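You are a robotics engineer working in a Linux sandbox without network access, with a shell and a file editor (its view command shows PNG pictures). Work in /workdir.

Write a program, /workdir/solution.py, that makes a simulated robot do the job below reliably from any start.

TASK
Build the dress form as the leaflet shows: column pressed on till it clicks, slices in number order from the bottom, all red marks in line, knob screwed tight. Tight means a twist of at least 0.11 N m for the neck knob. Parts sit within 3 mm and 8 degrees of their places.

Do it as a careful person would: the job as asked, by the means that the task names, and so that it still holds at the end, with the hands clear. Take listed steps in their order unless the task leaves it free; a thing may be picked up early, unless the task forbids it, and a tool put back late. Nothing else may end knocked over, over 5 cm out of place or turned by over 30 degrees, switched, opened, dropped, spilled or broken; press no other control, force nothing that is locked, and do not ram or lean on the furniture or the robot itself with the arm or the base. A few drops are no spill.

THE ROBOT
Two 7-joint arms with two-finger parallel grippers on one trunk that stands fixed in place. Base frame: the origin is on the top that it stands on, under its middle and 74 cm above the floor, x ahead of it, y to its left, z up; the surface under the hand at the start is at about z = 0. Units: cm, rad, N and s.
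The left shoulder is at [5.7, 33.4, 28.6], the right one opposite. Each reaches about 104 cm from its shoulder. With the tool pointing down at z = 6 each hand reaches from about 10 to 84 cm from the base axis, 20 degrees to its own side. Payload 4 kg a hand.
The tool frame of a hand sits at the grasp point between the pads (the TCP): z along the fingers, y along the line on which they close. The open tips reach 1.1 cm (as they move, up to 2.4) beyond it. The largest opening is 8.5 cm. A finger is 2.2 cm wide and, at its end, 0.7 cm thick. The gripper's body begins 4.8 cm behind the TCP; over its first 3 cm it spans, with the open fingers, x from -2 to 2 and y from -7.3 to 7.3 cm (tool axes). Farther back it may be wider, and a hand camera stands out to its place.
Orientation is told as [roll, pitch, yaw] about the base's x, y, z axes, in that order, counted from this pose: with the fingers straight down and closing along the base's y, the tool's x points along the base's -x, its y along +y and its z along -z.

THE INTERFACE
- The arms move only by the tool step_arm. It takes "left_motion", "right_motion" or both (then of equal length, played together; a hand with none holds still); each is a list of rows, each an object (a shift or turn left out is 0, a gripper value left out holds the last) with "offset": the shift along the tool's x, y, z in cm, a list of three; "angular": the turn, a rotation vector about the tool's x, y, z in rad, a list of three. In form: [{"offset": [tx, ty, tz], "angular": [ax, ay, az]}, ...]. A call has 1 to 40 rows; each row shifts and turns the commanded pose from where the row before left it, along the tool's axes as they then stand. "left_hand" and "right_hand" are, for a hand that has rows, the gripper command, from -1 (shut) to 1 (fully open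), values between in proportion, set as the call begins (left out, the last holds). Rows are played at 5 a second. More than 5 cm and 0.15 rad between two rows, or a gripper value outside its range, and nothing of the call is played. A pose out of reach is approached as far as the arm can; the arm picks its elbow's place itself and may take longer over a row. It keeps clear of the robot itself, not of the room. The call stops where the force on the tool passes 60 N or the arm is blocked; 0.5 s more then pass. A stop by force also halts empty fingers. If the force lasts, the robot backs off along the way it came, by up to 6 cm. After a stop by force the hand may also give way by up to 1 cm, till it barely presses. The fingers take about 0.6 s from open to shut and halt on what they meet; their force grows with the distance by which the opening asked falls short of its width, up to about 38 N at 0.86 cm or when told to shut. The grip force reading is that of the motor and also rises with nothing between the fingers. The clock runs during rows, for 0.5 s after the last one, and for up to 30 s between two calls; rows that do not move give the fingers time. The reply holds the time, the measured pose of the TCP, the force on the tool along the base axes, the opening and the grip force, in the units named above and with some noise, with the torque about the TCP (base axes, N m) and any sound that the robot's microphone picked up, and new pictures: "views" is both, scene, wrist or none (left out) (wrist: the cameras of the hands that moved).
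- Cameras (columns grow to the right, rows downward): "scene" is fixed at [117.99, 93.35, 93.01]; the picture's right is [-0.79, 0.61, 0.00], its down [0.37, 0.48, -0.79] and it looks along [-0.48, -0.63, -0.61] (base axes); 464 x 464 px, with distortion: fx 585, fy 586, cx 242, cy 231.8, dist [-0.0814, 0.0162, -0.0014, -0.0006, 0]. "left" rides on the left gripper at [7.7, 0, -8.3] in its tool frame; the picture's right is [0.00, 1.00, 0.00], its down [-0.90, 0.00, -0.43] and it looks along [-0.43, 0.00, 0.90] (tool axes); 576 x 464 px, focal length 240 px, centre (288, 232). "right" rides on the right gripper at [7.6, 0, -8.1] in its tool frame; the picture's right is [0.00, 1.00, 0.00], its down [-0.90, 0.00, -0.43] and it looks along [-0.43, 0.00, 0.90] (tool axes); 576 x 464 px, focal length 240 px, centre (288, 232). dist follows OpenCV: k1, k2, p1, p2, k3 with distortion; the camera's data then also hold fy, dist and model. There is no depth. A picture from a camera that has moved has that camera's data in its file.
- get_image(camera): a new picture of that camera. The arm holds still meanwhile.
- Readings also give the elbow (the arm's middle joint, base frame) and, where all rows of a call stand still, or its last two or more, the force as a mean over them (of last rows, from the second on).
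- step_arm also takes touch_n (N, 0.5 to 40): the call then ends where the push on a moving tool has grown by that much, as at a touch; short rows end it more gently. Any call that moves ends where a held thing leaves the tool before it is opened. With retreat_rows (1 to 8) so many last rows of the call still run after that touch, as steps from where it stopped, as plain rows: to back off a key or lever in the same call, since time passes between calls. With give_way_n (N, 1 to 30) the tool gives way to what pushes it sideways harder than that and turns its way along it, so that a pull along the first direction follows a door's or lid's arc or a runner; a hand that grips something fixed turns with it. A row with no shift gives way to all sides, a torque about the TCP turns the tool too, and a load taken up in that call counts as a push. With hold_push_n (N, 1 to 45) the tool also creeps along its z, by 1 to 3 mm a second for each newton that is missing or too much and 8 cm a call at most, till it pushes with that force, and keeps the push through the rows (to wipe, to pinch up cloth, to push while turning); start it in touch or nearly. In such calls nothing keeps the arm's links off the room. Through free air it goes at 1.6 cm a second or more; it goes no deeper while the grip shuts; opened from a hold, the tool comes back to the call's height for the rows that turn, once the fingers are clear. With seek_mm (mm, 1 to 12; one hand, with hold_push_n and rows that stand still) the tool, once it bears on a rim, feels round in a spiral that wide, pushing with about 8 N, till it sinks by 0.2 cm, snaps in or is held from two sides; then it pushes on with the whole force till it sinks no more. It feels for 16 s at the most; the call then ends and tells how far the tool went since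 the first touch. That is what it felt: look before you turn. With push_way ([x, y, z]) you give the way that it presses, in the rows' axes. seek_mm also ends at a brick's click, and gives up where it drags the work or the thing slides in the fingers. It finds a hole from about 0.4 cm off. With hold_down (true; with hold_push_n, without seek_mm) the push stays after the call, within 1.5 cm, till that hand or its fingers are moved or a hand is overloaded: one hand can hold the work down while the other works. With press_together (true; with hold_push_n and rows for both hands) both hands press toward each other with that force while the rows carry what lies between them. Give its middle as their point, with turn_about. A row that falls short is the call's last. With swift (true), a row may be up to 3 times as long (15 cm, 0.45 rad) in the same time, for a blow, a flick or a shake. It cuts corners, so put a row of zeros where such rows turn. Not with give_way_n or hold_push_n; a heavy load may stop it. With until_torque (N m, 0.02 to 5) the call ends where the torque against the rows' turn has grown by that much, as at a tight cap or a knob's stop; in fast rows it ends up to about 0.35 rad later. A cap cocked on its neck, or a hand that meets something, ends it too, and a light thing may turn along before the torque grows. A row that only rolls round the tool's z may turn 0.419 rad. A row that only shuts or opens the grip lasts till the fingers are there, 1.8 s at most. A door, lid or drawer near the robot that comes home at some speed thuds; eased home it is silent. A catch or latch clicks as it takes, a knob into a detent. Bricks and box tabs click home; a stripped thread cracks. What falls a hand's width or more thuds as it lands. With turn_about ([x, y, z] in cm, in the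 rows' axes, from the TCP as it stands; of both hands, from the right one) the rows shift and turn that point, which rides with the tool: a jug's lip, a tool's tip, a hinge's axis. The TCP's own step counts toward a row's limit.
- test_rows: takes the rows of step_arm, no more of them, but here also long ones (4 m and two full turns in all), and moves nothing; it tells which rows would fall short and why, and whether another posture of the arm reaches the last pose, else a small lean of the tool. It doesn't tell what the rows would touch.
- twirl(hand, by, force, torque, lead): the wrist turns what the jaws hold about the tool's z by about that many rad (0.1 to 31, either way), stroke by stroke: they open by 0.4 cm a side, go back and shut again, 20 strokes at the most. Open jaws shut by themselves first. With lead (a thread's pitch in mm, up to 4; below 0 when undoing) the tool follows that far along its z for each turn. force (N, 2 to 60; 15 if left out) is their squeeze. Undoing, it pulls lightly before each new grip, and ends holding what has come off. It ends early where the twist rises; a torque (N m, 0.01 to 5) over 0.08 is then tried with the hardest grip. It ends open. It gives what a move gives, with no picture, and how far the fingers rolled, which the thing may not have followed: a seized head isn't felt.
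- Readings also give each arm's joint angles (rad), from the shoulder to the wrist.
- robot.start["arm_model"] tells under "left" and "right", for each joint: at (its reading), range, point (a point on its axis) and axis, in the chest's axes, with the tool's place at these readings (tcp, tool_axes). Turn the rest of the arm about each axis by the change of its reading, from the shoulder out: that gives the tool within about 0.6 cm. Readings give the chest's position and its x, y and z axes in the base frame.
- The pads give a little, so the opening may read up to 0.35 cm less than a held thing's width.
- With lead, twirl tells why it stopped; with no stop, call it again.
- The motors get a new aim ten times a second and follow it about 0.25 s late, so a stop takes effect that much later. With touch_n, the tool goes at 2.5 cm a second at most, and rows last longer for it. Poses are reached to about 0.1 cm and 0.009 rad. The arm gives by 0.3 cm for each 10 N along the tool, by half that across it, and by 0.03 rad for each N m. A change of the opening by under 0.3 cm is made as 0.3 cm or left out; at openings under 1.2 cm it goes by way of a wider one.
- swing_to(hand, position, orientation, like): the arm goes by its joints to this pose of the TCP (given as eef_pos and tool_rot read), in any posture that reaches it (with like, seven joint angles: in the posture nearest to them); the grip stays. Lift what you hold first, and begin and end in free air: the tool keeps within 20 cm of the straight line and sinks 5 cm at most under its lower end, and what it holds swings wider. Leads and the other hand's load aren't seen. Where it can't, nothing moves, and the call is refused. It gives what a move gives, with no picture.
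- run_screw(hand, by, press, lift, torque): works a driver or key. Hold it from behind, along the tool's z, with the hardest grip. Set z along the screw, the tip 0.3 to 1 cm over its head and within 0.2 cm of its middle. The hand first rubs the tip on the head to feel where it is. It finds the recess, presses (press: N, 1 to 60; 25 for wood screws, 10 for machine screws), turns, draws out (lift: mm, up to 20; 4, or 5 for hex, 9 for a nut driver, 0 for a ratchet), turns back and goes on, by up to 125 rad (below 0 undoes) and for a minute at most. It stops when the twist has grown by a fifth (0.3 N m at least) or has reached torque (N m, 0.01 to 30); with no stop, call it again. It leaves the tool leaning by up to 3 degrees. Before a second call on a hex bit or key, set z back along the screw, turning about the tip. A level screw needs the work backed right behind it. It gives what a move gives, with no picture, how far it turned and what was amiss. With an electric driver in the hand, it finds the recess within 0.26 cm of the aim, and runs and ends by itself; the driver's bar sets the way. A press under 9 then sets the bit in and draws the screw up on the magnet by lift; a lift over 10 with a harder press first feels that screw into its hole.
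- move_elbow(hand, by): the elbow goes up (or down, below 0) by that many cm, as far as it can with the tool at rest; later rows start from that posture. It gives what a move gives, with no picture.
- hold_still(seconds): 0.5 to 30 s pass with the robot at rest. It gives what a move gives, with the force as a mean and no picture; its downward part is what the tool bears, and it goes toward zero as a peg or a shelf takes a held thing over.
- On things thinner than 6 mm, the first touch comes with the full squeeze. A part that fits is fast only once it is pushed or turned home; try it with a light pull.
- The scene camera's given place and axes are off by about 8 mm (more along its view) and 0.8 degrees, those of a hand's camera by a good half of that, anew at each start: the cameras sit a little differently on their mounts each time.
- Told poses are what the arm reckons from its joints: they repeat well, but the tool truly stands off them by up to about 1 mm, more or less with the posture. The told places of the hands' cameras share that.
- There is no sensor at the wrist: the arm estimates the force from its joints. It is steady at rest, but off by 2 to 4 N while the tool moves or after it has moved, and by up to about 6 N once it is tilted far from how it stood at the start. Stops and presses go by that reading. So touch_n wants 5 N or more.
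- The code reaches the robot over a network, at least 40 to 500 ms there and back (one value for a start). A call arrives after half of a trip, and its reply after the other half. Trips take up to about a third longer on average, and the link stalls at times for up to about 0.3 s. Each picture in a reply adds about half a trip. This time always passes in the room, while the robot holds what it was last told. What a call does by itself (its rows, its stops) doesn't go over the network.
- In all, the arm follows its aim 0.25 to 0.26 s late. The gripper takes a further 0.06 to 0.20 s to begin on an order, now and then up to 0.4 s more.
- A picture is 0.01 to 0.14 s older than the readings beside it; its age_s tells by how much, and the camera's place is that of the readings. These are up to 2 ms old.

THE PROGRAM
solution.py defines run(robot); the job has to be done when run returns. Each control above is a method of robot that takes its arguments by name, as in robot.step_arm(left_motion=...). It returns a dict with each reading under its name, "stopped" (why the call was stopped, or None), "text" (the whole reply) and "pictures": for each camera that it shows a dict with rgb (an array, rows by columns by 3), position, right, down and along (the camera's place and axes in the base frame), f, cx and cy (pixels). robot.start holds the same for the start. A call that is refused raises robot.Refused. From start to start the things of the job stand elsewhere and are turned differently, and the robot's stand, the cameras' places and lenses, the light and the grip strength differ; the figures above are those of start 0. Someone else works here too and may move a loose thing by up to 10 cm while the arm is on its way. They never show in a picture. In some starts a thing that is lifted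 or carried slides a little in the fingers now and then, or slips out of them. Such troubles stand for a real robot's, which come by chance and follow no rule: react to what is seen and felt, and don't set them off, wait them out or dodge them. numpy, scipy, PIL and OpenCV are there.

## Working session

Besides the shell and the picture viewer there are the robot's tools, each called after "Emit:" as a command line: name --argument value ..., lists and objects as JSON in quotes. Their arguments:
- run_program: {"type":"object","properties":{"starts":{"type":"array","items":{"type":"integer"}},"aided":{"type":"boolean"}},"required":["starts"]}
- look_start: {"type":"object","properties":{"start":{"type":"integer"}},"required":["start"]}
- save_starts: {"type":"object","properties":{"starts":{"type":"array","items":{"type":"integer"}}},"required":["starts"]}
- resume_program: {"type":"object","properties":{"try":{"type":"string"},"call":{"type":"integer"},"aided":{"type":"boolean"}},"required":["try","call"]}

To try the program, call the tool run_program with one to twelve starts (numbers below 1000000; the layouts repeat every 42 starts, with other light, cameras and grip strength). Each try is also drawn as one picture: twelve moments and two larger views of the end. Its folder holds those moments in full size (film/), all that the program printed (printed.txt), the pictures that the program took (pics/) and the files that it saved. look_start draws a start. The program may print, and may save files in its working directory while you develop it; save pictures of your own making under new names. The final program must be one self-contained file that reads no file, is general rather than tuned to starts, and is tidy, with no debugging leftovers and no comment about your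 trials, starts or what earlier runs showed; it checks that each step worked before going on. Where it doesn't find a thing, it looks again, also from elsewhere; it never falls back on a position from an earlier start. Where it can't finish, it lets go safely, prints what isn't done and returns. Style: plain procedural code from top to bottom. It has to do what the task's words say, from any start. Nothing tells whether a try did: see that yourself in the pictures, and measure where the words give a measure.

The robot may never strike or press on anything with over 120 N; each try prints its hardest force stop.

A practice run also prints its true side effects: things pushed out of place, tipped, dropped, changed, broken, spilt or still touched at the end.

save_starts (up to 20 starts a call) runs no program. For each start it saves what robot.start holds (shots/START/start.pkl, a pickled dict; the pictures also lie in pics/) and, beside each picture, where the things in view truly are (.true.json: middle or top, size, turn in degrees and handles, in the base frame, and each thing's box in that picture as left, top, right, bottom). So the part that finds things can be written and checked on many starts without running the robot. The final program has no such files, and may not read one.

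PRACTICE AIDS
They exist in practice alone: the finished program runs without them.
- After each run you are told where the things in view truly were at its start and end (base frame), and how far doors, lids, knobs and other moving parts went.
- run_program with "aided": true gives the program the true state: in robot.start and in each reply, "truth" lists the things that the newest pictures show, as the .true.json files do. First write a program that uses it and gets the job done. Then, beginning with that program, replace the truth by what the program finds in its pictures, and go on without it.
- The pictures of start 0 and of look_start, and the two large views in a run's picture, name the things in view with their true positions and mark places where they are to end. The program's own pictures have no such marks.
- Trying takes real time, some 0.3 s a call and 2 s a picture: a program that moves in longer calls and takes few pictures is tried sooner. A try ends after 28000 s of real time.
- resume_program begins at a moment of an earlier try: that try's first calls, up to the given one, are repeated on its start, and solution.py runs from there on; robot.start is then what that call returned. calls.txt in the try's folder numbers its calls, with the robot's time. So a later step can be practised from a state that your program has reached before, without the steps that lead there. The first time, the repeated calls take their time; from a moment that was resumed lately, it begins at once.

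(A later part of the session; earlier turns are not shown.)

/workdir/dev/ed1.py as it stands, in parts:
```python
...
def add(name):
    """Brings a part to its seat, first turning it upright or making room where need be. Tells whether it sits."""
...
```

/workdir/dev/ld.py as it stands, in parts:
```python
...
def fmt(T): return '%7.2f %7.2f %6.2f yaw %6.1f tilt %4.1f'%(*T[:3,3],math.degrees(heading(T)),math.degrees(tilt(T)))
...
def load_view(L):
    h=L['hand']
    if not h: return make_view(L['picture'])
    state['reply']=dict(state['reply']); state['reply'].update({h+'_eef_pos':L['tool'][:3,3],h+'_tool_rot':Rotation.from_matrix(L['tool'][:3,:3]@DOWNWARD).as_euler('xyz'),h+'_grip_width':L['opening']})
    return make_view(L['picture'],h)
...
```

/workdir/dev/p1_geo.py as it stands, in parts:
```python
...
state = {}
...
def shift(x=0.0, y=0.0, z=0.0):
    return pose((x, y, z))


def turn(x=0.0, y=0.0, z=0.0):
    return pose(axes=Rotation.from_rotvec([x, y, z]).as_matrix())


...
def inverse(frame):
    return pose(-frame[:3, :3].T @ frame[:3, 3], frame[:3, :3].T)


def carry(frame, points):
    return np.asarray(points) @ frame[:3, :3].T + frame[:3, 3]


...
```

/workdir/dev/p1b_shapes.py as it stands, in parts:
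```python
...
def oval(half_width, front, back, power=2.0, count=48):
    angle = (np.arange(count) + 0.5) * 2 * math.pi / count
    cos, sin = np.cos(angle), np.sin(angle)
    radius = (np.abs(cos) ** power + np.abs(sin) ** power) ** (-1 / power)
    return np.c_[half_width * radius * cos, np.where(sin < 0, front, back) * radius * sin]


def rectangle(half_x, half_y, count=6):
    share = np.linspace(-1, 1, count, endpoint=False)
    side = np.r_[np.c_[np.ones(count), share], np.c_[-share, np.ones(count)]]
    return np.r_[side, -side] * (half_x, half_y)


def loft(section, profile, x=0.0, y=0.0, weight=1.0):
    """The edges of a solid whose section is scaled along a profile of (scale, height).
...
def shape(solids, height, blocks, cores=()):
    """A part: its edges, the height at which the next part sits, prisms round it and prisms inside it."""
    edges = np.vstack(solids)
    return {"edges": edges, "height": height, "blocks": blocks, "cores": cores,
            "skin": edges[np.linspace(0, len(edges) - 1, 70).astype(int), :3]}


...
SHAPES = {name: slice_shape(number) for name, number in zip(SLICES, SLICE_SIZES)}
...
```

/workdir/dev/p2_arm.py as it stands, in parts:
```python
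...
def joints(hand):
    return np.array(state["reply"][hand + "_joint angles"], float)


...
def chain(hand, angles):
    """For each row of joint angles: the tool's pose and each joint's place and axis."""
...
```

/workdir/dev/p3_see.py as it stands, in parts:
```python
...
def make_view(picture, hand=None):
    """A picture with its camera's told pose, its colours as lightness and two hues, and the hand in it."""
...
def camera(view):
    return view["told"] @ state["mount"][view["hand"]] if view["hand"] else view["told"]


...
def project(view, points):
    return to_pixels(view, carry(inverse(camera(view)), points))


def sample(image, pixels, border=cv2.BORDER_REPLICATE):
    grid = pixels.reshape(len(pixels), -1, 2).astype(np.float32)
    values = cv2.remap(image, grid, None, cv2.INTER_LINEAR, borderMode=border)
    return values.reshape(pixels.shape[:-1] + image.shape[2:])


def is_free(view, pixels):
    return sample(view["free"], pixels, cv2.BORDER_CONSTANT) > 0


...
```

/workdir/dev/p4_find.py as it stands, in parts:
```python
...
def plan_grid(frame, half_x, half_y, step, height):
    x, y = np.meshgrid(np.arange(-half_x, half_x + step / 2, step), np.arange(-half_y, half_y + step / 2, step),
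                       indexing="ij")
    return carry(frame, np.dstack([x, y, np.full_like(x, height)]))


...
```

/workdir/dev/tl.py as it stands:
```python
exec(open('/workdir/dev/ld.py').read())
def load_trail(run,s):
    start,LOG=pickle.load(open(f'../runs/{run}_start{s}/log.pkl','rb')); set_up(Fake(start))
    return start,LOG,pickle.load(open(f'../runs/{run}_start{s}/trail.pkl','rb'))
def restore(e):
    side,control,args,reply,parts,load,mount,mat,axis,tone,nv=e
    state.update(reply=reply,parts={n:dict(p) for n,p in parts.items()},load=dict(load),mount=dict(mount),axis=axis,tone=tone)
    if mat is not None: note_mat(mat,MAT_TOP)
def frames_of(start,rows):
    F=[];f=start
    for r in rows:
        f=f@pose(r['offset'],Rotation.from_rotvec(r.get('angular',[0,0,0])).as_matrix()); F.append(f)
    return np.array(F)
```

View /workdir/runs/017_start51/film.png

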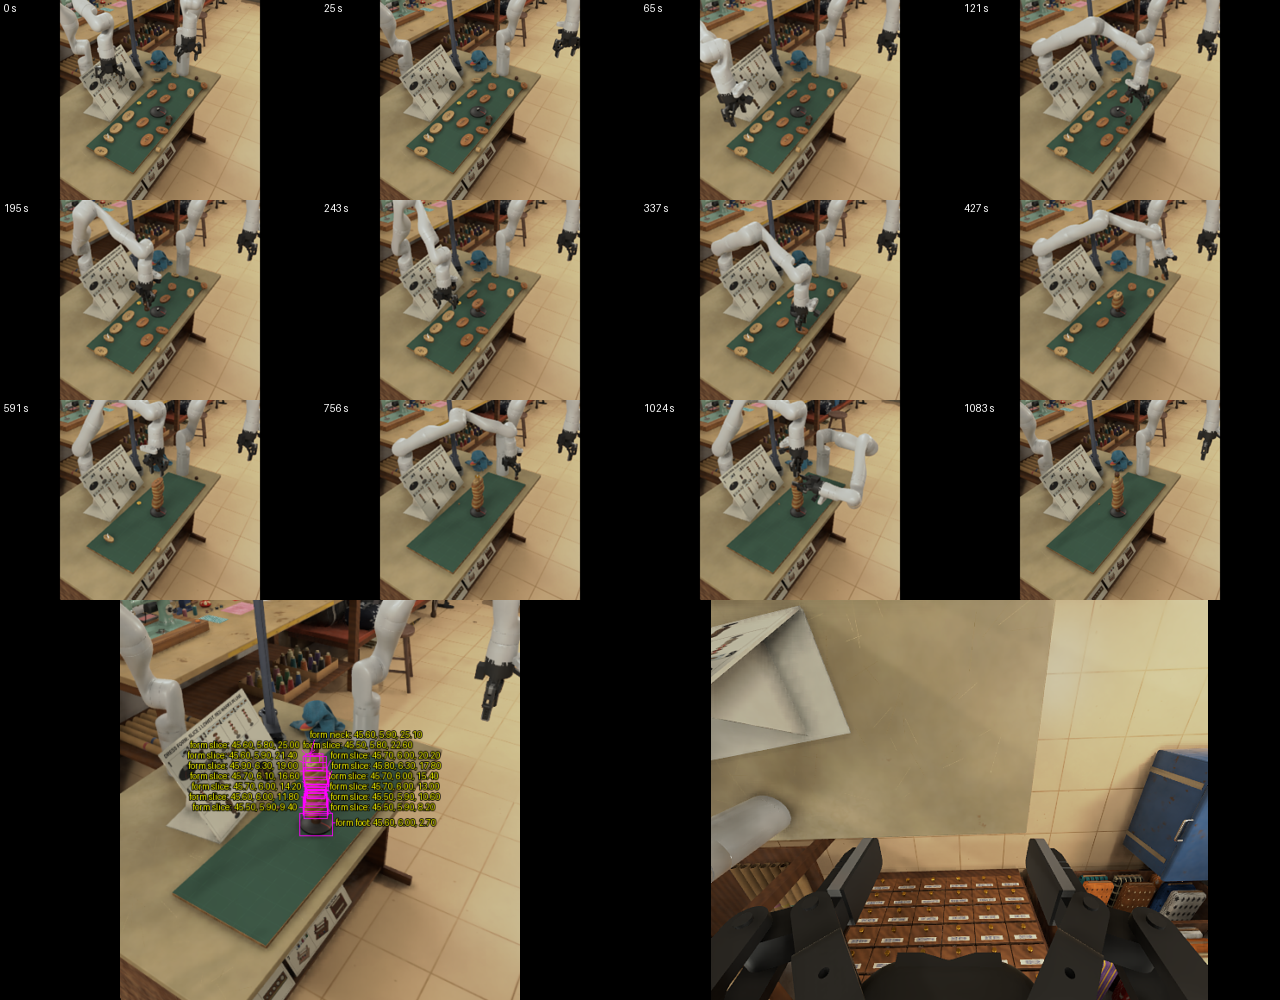

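```bash
cd /workdir/dev; cat > t53.py <<'EOF'
exec(open('/workdir/dev/tl.py').read())
ims=[]
for s in (51,43,46,42,11,47):
    start,LOG,T=load_trail('017',s)
    v=make_view(start['pictures']['scene'])
    im=start['pictures']['scene']['rgb'].copy()
    s_=2.0
    c=project(v,np.array([[0,0,10.]]))[0]
    M=np.array([[s_,0,200-s_*c[0]],[0,s_,200-s_*c[1]]])
    im=cv2.warpAffine(im,M,(400,400),flags=cv2.INTER_CUBIC)
    for p,col in [((0,0,z),(255,0,0)) for z in range(0,50,5)]+[((x,y,0),(0,255,0)) for x in (-10,0,10,20) for y in (-20,-10,0,10,20,30)]:
        q=project(v,np.array([p],float))[0]*s_+M[:,2]; cv2.circle(im,(int(q[0]),int(q[1])),2,col,-1)
    ims.append(im)
cv2.imwrite('/tmp/m.png',np.vstack([np.hstack(ims[:3]),np.hstack(ims[3:])])[...,::-1])
EOF
OMP_NUM_THREADS=1 python3 t53.py
```

```text
(no output)
```

View /tmp/m.png

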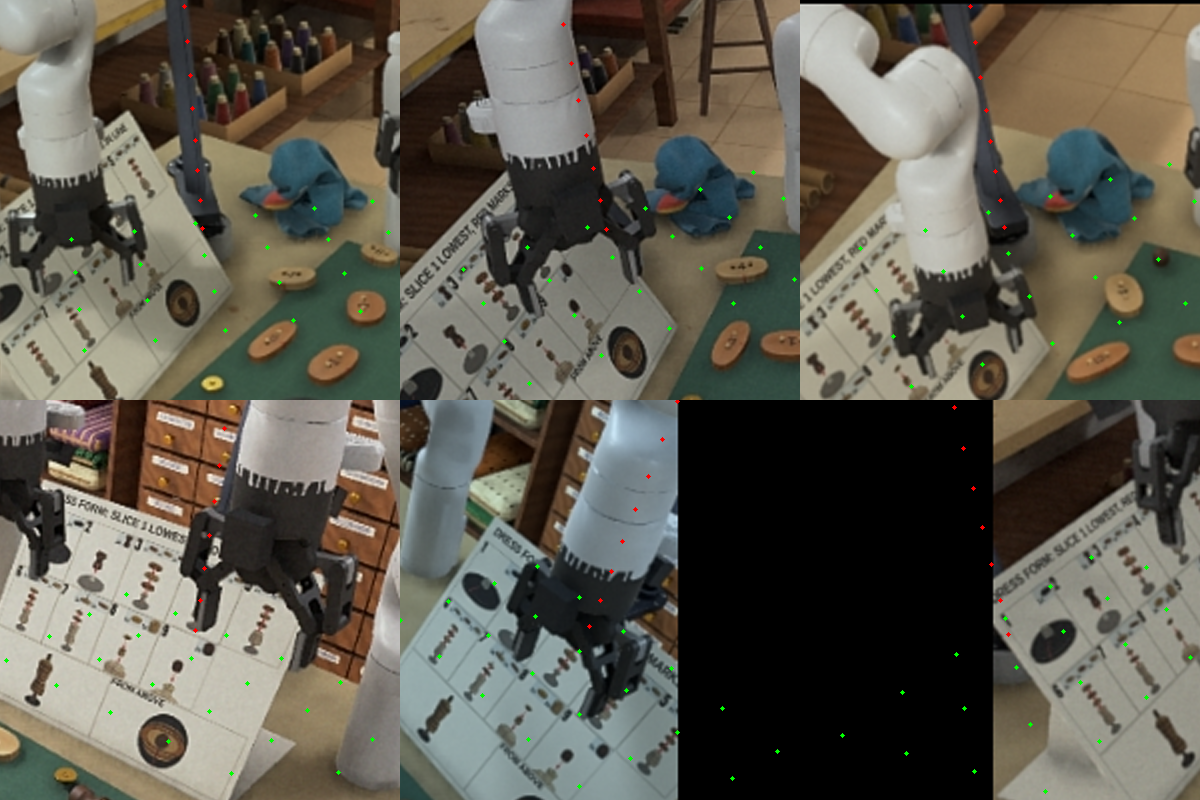

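```bash
cd /workdir/dev; cat > t54.py <<'EOF'
exec(open('/workdir/dev/tl.py').read())
ims=[]
for s in (51,43,46,42,11,47,16,48,17,49,55,61):
    start,LOG,T=load_trail('017',s)
    restore(T[-1])
    views=[load_view(L) for L in LOG[:16]]
    mat=state['mat']
    grid=plan_grid(mat@shift(-8),45,75,0.3,0.0)
    acc=[];W=[]
    for v in views:
        px=project(v,grid); front=carry(inverse(camera(v)),grid)[...,2]>1
        f=is_free(v,px)&front
        d=np.linalg.norm(grid-camera(v)[:3,3],axis=2); st=(camera(v)[2,3])/d
        W.append(f*(st**3/d if v['hand'] else 1e-4)); acc.append(sample(v['picture']['rgb'],px).astype(float))
    W=np.array(W)**4; W/=W.sum(0)+1e-40
    im=np.ascontiguousarray((np.array(acc)*W[...,None]).sum(0).clip(0,255).astype(np.uint8))
    o=carry(inverse(mat@shift(-8)),np.array([[0,0,0],[5.7,33.4,0],[5.7,-33.4,0]]))
    for p in o: cv2.circle(im,(int((p[1]+75)/0.3),int((p[0]+45)/0.3)),5,(255,0,0),2)
    cv2.putText(im,str(s),(5,20),0,0.7,(255,255,0),2)
    ims.append(im)
cv2.imwrite('/tmp/m.png',np.vstack([np.hstack(ims[i:i+3]) for i in (0,3,6,9)])[...,::-1])
EOF
OMP_NUM_THREADS=1 python3 t54.py
```

```text
(no output)
```

View /tmp/m.png

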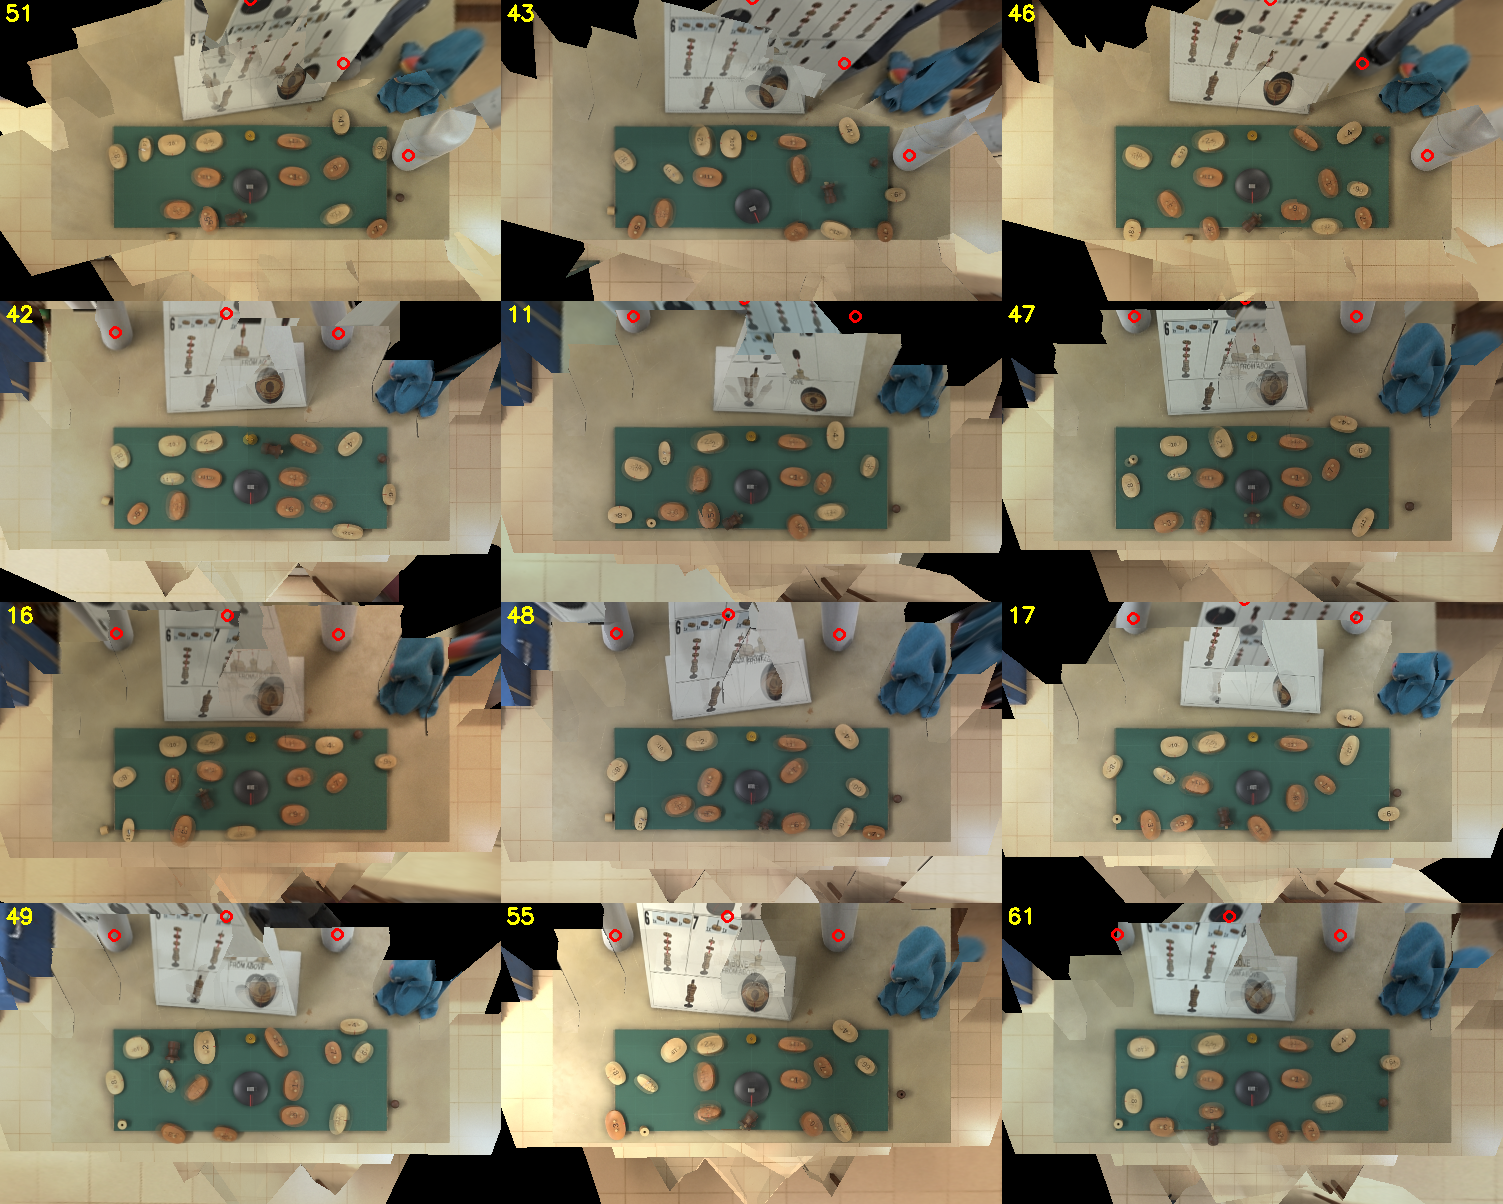

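```bash
cd /workdir/dev; cat > t55.py <<'EOF'
exec(open('/workdir/dev/tl.py').read())
def sheet(w,l): return shape([loft(rectangle(l/2,w/2,40),[(1,-0.02),(1,0.0)])],0.0,[])
def sheet_pose(mat,x,y,yaw,lean,l): return mat@shift(x,y,0)@turn(z=yaw)@turn(y=math.pi/2-lean)@shift(-l/2)
start,LOG,T=load_trail('017',42); restore(T[-1])
views=[load_view(L) for L in LOG[:14]]
hv=[v for v in views if v['hand']]
SHAPES['leaflet']=sheet(42,29.7)
f=sheet_pose(state['mat'],-20.5,-4.5,-0.03,0.42,29.7)
ims=[]
for v in [views[0]]+hv[:11]:
    im=v['picture']['rgb'].copy()
    pts=carry(f,SHAPES['leaflet']['edges'][:,:3]); ok=carry(inverse(camera(v)),pts)[:,2]>2
    for p in project(v,pts[ok]): 
        if abs(p).max()<3000: cv2.circle(im,(int(p[0]),int(p[1])),2,(255,0,0),-1)
    ims.append(cv2.resize(im,(400,322)))
cv2.imwrite('/tmp/m.png',np.vstack([np.hstack(ims[i:i+4]) for i in (0,4,8)])[...,::-1])
EOF
OMP_NUM_THREADS=1 python3 t55.py
```

```text
(no output)
```

View /tmp/m.png

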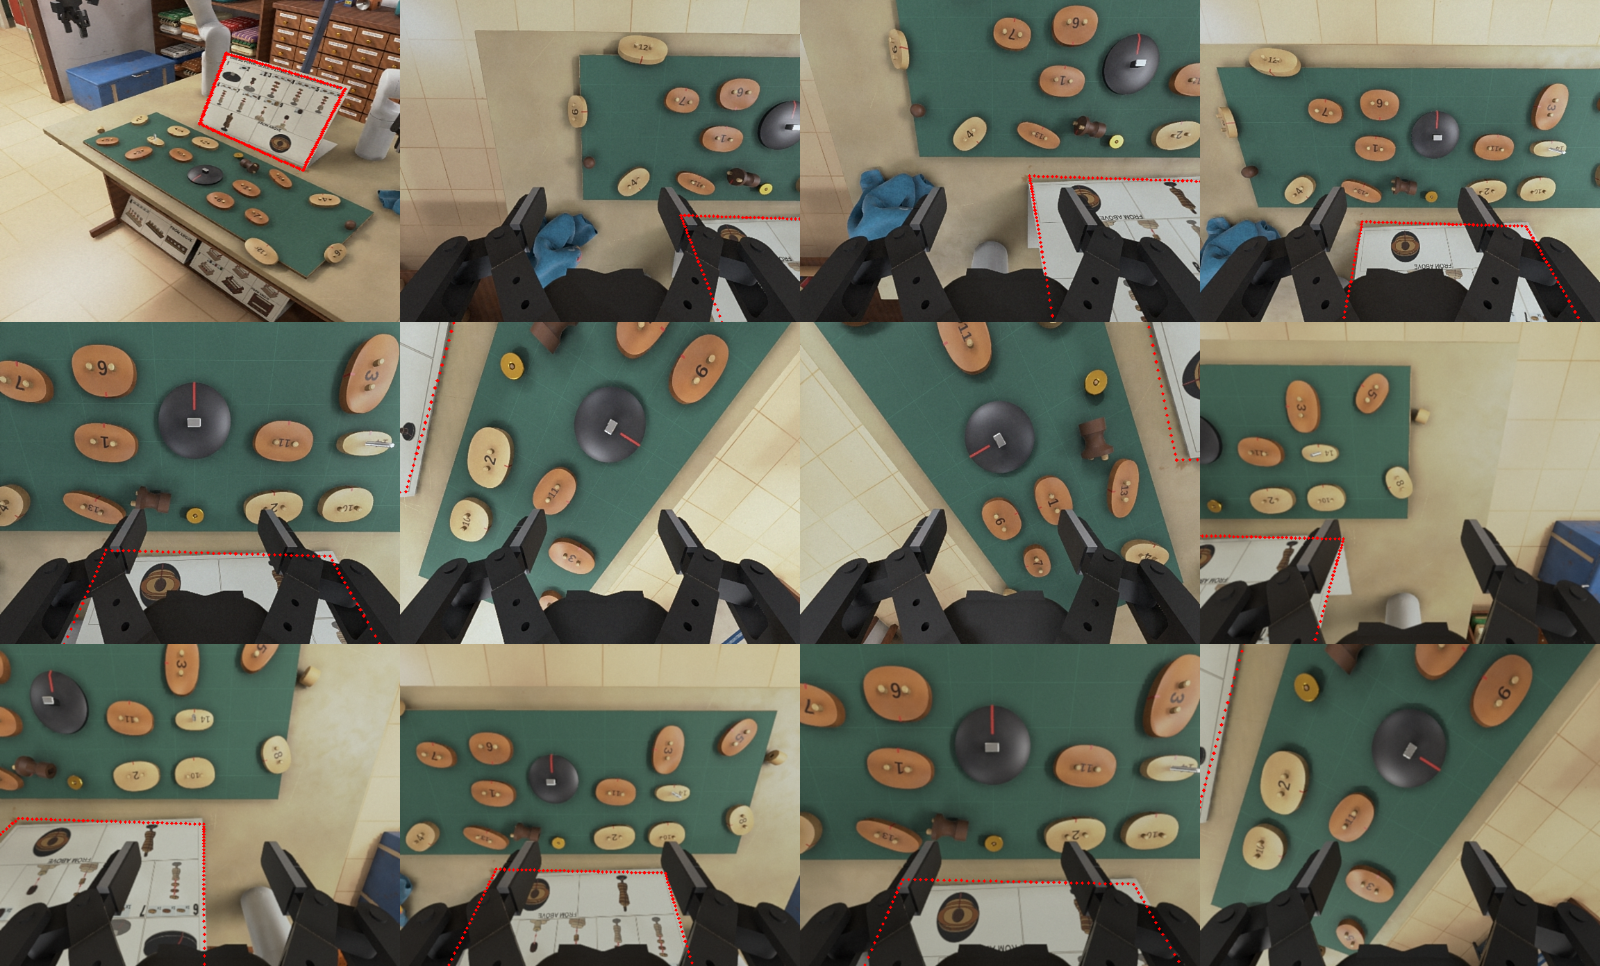

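```bash
cd /workdir/dev; cat > t56.py <<'EOF'
exec(open('/workdir/dev/tl.py').read())
LEAFLET_HALF, LEAFLET_LEAN = (21.0, 14.85), 0.42
def find_leaflet(views):
    """The pose of the leaflet behind the mat: where a sheet's outline best parts paper from other things."""
    stands = np.array([state["mat"] @ shift(x) @ turn(z=yaw) @ turn(y=-LEAFLET_LEAN)
                       for x, yaw in product(np.arange(-27, -14, 0.7), np.arange(-0.24, 0.25, 0.03))])
    frames = (stands[:, None] @ np.array([shift(y=y) for y in np.arange(-24, 24, 0.7)])).reshape(-1, 4, 4)
    def ring(grow, count=10):
        return np.c_[np.zeros(4 * count), rectangle(*np.add(LEAFLET_HALF, grow), count) + (0, LEAFLET_HALF[1])]
    score = np.zeros(len(frames))
    for view in views:
        inner, outer = (project(view, ring(grow) @ frames[:, :3, :3].transpose(0, 2, 1) + frames[:, None, :3, 3])
                        for grow in (-0.6, 0.6))
        red, green, blue = np.moveaxis(np.log(view["rgb"] + 8), -1, 0)
        paper = (blue - red + 0.5*green).astype(np.float32)
        score += np.sum(np.clip(sample(paper, inner) - sample(paper, outer), -0.15, 0.15) * is_free(view, inner) * is_free(view, outer), axis=1)
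    k = np.argmax(score)
    far=np.linalg.norm(frames[:,:3,3]-frames[k,:3,3],axis=1)>4
    return frames[k], score[k], score[far].max(), ring(0,30)
ims=[]
done=set()
for d in sorted(glob.glob('../runs/01[4-7]_start*'),reverse=True)+sorted(glob.glob('../runs/01[0-3]_start*'),reverse=True):
    run,s=os.path.basename(d).split('_start')
    if int(s)%42 in done: continue
    try: start,LOG,T=load_trail(run,s); restore(T[-1]); views=[load_view(L) for L in LOG[:14]]
    except Exception as e: continue
    done.add(int(s)%42)
    sc=[v for v in views if not v['hand']][-1:]; hv=[v for v in views if v['hand']]
    out=[]
    for vs in (sc,hv):
        t0=time.time(); f,a,b,ring=find_leaflet(vs); l=inverse(state['mat'])@f
        out.append('x %.1f y %.1f yaw %.2f score %.1f/%.1f (%.1fs)'%(l[0,3],l[1,3],math.atan2(-l[0,1],l[1,1]),a,b,time.time()-t0))
        if vs is sc: im=sc[0]['picture']['rgb'].copy()
        for p in project(sc[0],carry(f,ring)): cv2.circle(im,(int(p[0]),int(p[1])),1,(255,0,0) if vs is sc else (0,0,255),-1)
    cv2.putText(im,s,(5,25),0,0.9,(255,255,0),2); ims.append(cv2.resize(im,(320,320)))
    print(s,'mat',fmt(state['mat'])[:34],'|',out[0],'|',out[1],flush=True)
while len(ims)%5: ims.append(ims[0]*0)
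cv2.imwrite('/tmp/m.png',np.vstack([np.hstack(ims[i:i+5]) for i in range(0,len(ims),5)])[...,::-1])
EOF
OMP_NUM_THREADS=1 python3 t56.py
```

```text
61 mat   49.03    7.03   0.00 yaw    0.2  | x -18.4 y -8.6 yaw -0.06 score 4.3/2.9 (0.3s) | x -19.1 y -8.6 yaw -0.06 score 14.4/11.2 (1.2s)
55 mat   48.98    7.04   0.00 yaw   -0.2  | x -21.5 y 4.7 yaw -0.12 score 3.0/2.9 (0.1s) | x -19.4 y -9.3 yaw -0.09 score 13.7/10.3 (1.1s)
51 mat   43.73    4.23   0.00 yaw   45.0  | x -20.6 y -0.9 yaw 0.15 score 4.3/3.0 (0.1s) | x -20.0 y -0.2 yaw 0.12 score 10.2/7.8 (1.1s)
49 mat   49.09    7.07   0.00 yaw   -0.1  | x -22.4 y -5.8 yaw -0.06 score 3.2/2.6 (0.1s) | x -20.6 y -7.2 yaw -0.09 score 12.8/10.4 (1.1s)
48 mat   49.12    6.94   0.00 yaw    0.1  | x -19.6 y -3.0 yaw 0.12 score 4.5/3.2 (0.1s) | x -20.3 y -3.0 yaw 0.12 score 13.1/10.0 (1.1s)
47 mat   54.03    1.95   0.00 yaw    0.0  | x -21.3 y -2.3 yaw 0.06 score 3.9/3.3 (0.1s) | x -19.9 y -4.4 yaw 0.03 score 15.2/11.5 (1.0s)
46 mat   47.42    0.65   0.00 yaw   45.1  | x -21.8 y -4.4 yaw -0.09 score 4.7/3.1 (0.1s) | x -21.2 y -4.4 yaw -0.12 score 9.4/7.3 (0.9s)
43 mat   43.84    4.28   0.00 yaw   45.1  | x -20.0 y -6.5 yaw 0.00 score 3.3/3.2 (0.1s) | x -19.3 y -4.4 yaw 0.00 score 10.7/8.8 (0.8s)
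42 mat   49.12    7.01   0.00 yaw    0.1  | x -22.0 y -4.4 yaw 0.03 score 5.0/3.5 (0.1s) | x -20.6 y -4.4 yaw 0.03 score 13.9/11.1 (1.0s)
17 mat   53.97    2.02   0.00 yaw   -0.1  | x -20.2 y -3.0 yaw -0.06 score 4.6/3.0 (0.1s) | x -20.7 y -0.2 yaw -0.06 score 12.6/10.7 (1.1s)
16 mat   49.05    6.87  -0.00 yaw    0.1  | x -17.3 y -4.4 yaw -0.03 score 5.1/3.2 (0.1s) | x -17.2 y -5.1 yaw 0.00 score 14.2/11.3 (1.2s)
11 mat   53.93    2.00   0.00 yaw    0.1  | x -19.3 y 11.7 yaw -0.06 score 3.9/2.7 (0.1s) | x -19.5 y 8.9 yaw -0.06 score 13.4/10.8 (1.1s)
8 mat   49.05    6.91   0.00 yaw   -0.0  | x -18.1 y -3.7 yaw -0.06 score 3.7/3.0 (0.1s) | x -20.1 y -3.0 yaw -0.03 score 14.7/11.6 (1.1s)
3 mat   54.08   11.91   0.00 yaw    0.1  | x -19.3 y 1.2 yaw -0.00 score 3.8/2.8 (0.1s) | x -17.2 y -0.2 yaw 0.03 score 14.5/11.8 (1.1s)
2 mat   43.73    4.32   0.00 yaw   44.9  | x -22.0 y -1.6 yaw 0.09 score 4.1/3.0 (0.1s) | x -21.3 y -1.6 yaw 0.06 score 9.7/7.2 (1.1s)
18 mat   47.42    0.83   0.00 yaw   45.1  | x -22.2 y 1.2 yaw 0.12 score 4.3/3.1 (0.2s) | x -20.1 y 1.2 yaw 0.09 score 11.6/8.6 (1.1s)
15 mat   54.08    1.46   0.00 yaw   -0.3  | x -18.0 y 1.2 yaw 0.06 score 4.2/3.2 (0.1s) | x -18.8 y 2.6 yaw 0.06 score 14.1/11.4 (1.1s)
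12 mat   47.40    0.77   0.00 yaw   44.9  | x -15.9 y -0.9 yaw -0.06 score 2.9/2.8 (0.1s) | x -17.3 y -3.7 yaw -0.03 score 10.3/8.0 (1.1s)
10 mat   48.93    6.99   0.00 yaw   -0.1  | x -21.1 y -5.1 yaw 0.06 score 4.2/3.1 (0.1s) | x -20.1 y -6.5 yaw 0.09 score 14.1/11.0 (1.1s)
```

View /tmp/m.png

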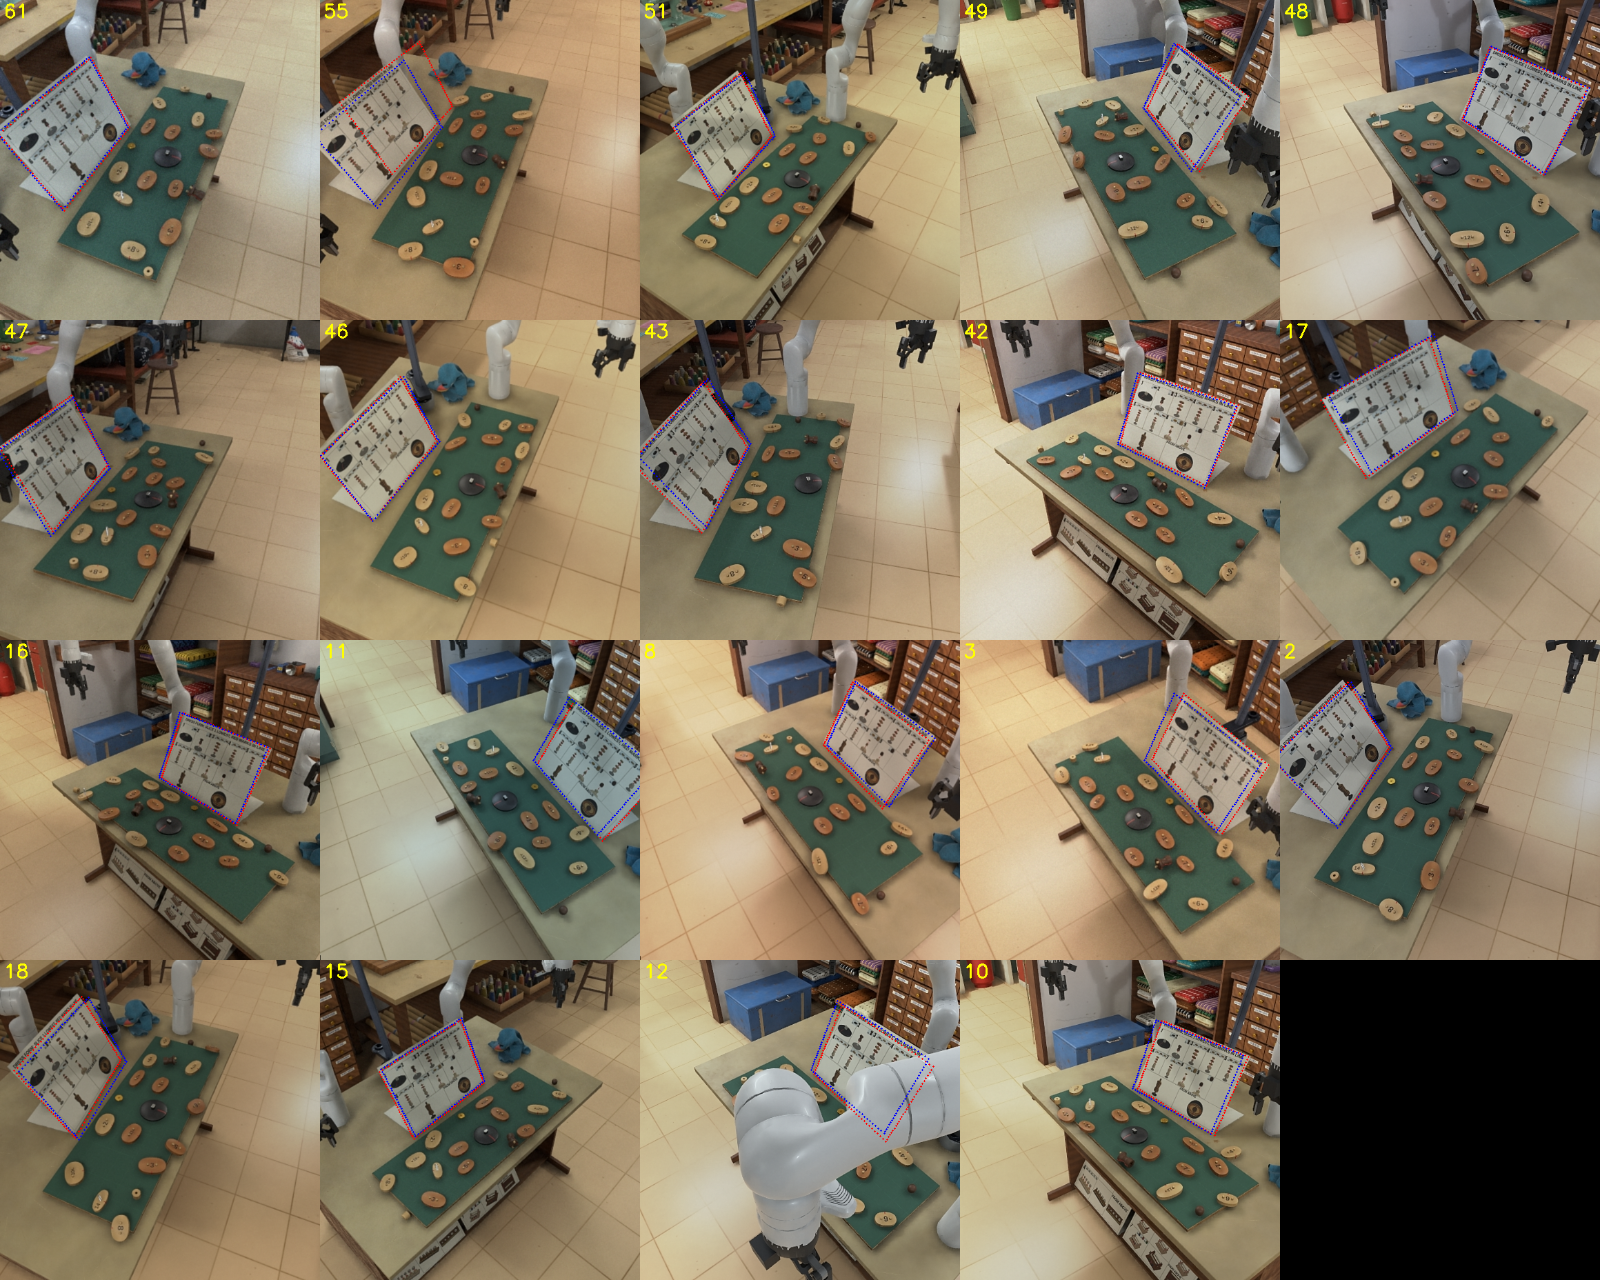

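```bash
cd /workdir/dev; cat > t57.py <<'EOF'
exec(open('/workdir/dev/tl.py').read())
start,LOG,T=load_trail('017',51)
for e in T:
    if 'would meet' in e[3]['text']:
        restore(e); p=chain('right',joints('right')[None])[1][0]; print(p[[3,4,5,6]].round(1).tolist(), e[3]['right_elbow'])
ims=[]
for run,s in (('017',51),('017',46),('016',3),('016',15),('016',2),('017',48)):
    start,LOG,T=load_trail(run,s); restore(T[-1])
    views=[load_view(L) for L in LOG[:3]]
    for v in ([views[0]]+([views[2]] if s in (51,48) else [])):
        im=v['picture']['rgb'].copy(); s_=2.0 if not v['hand'] else 1.0
        c=project(v,np.array([[0,10 if s in (51,46,2) else 20,22.]]))[0] if not v['hand'] else np.array([200,300])
        M=np.array([[s_,0,200-s_*c[0]],[0,s_,200-s_*c[1]]]); im=cv2.warpAffine(im,M,(400,400),flags=cv2.INTER_CUBIC)
        pts=[((0,0,z),(255,0,0)) for z in range(0,80,5)]
        for r,z in ((10,0),(10,4),(7,11)): pts+=[(carry(state['mat'],(-28.5+x,48+y,z)),(0,255,0) if z==0 else (255,255,0)) for x,y in oval(r,r,r,count=24)]
        for p,col in pts:
            q=project(v,np.array([p],float))[0]*s_+M[:,2]; cv2.circle(im,(int(q[0]),int(q[1])),1,col,-1)
        ims.append(im)
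cv2.imwrite('/tmp/m.png',np.vstack([np.hstack(ims[:4]),np.hstack(ims[4:8])])[...,::-1])
EOF
OMP_NUM_THREADS=1 python3 t57.py
```

```text
[[-3.0, -10.7, 63.1], [-2.9, 0.8, 45.7], [-2.6, 6.7, 36.9], [2.4, 7.8, 21.0]] [-2.89, -10.7, 63.1]
[[-4.4, -13.7, 64.5], [-4.2, 0.1, 48.9], [-3.7, 7.2, 41.1], [4.4, 8.2, 26.4]] [-4.4, -13.71, 64.49]
[[-4.3, -13.6, 64.5], [-4.0, 0.2, 48.9], [-3.6, 7.3, 41.0], [4.4, 8.2, 26.3]] [-4.31, -13.59, 64.51]
```

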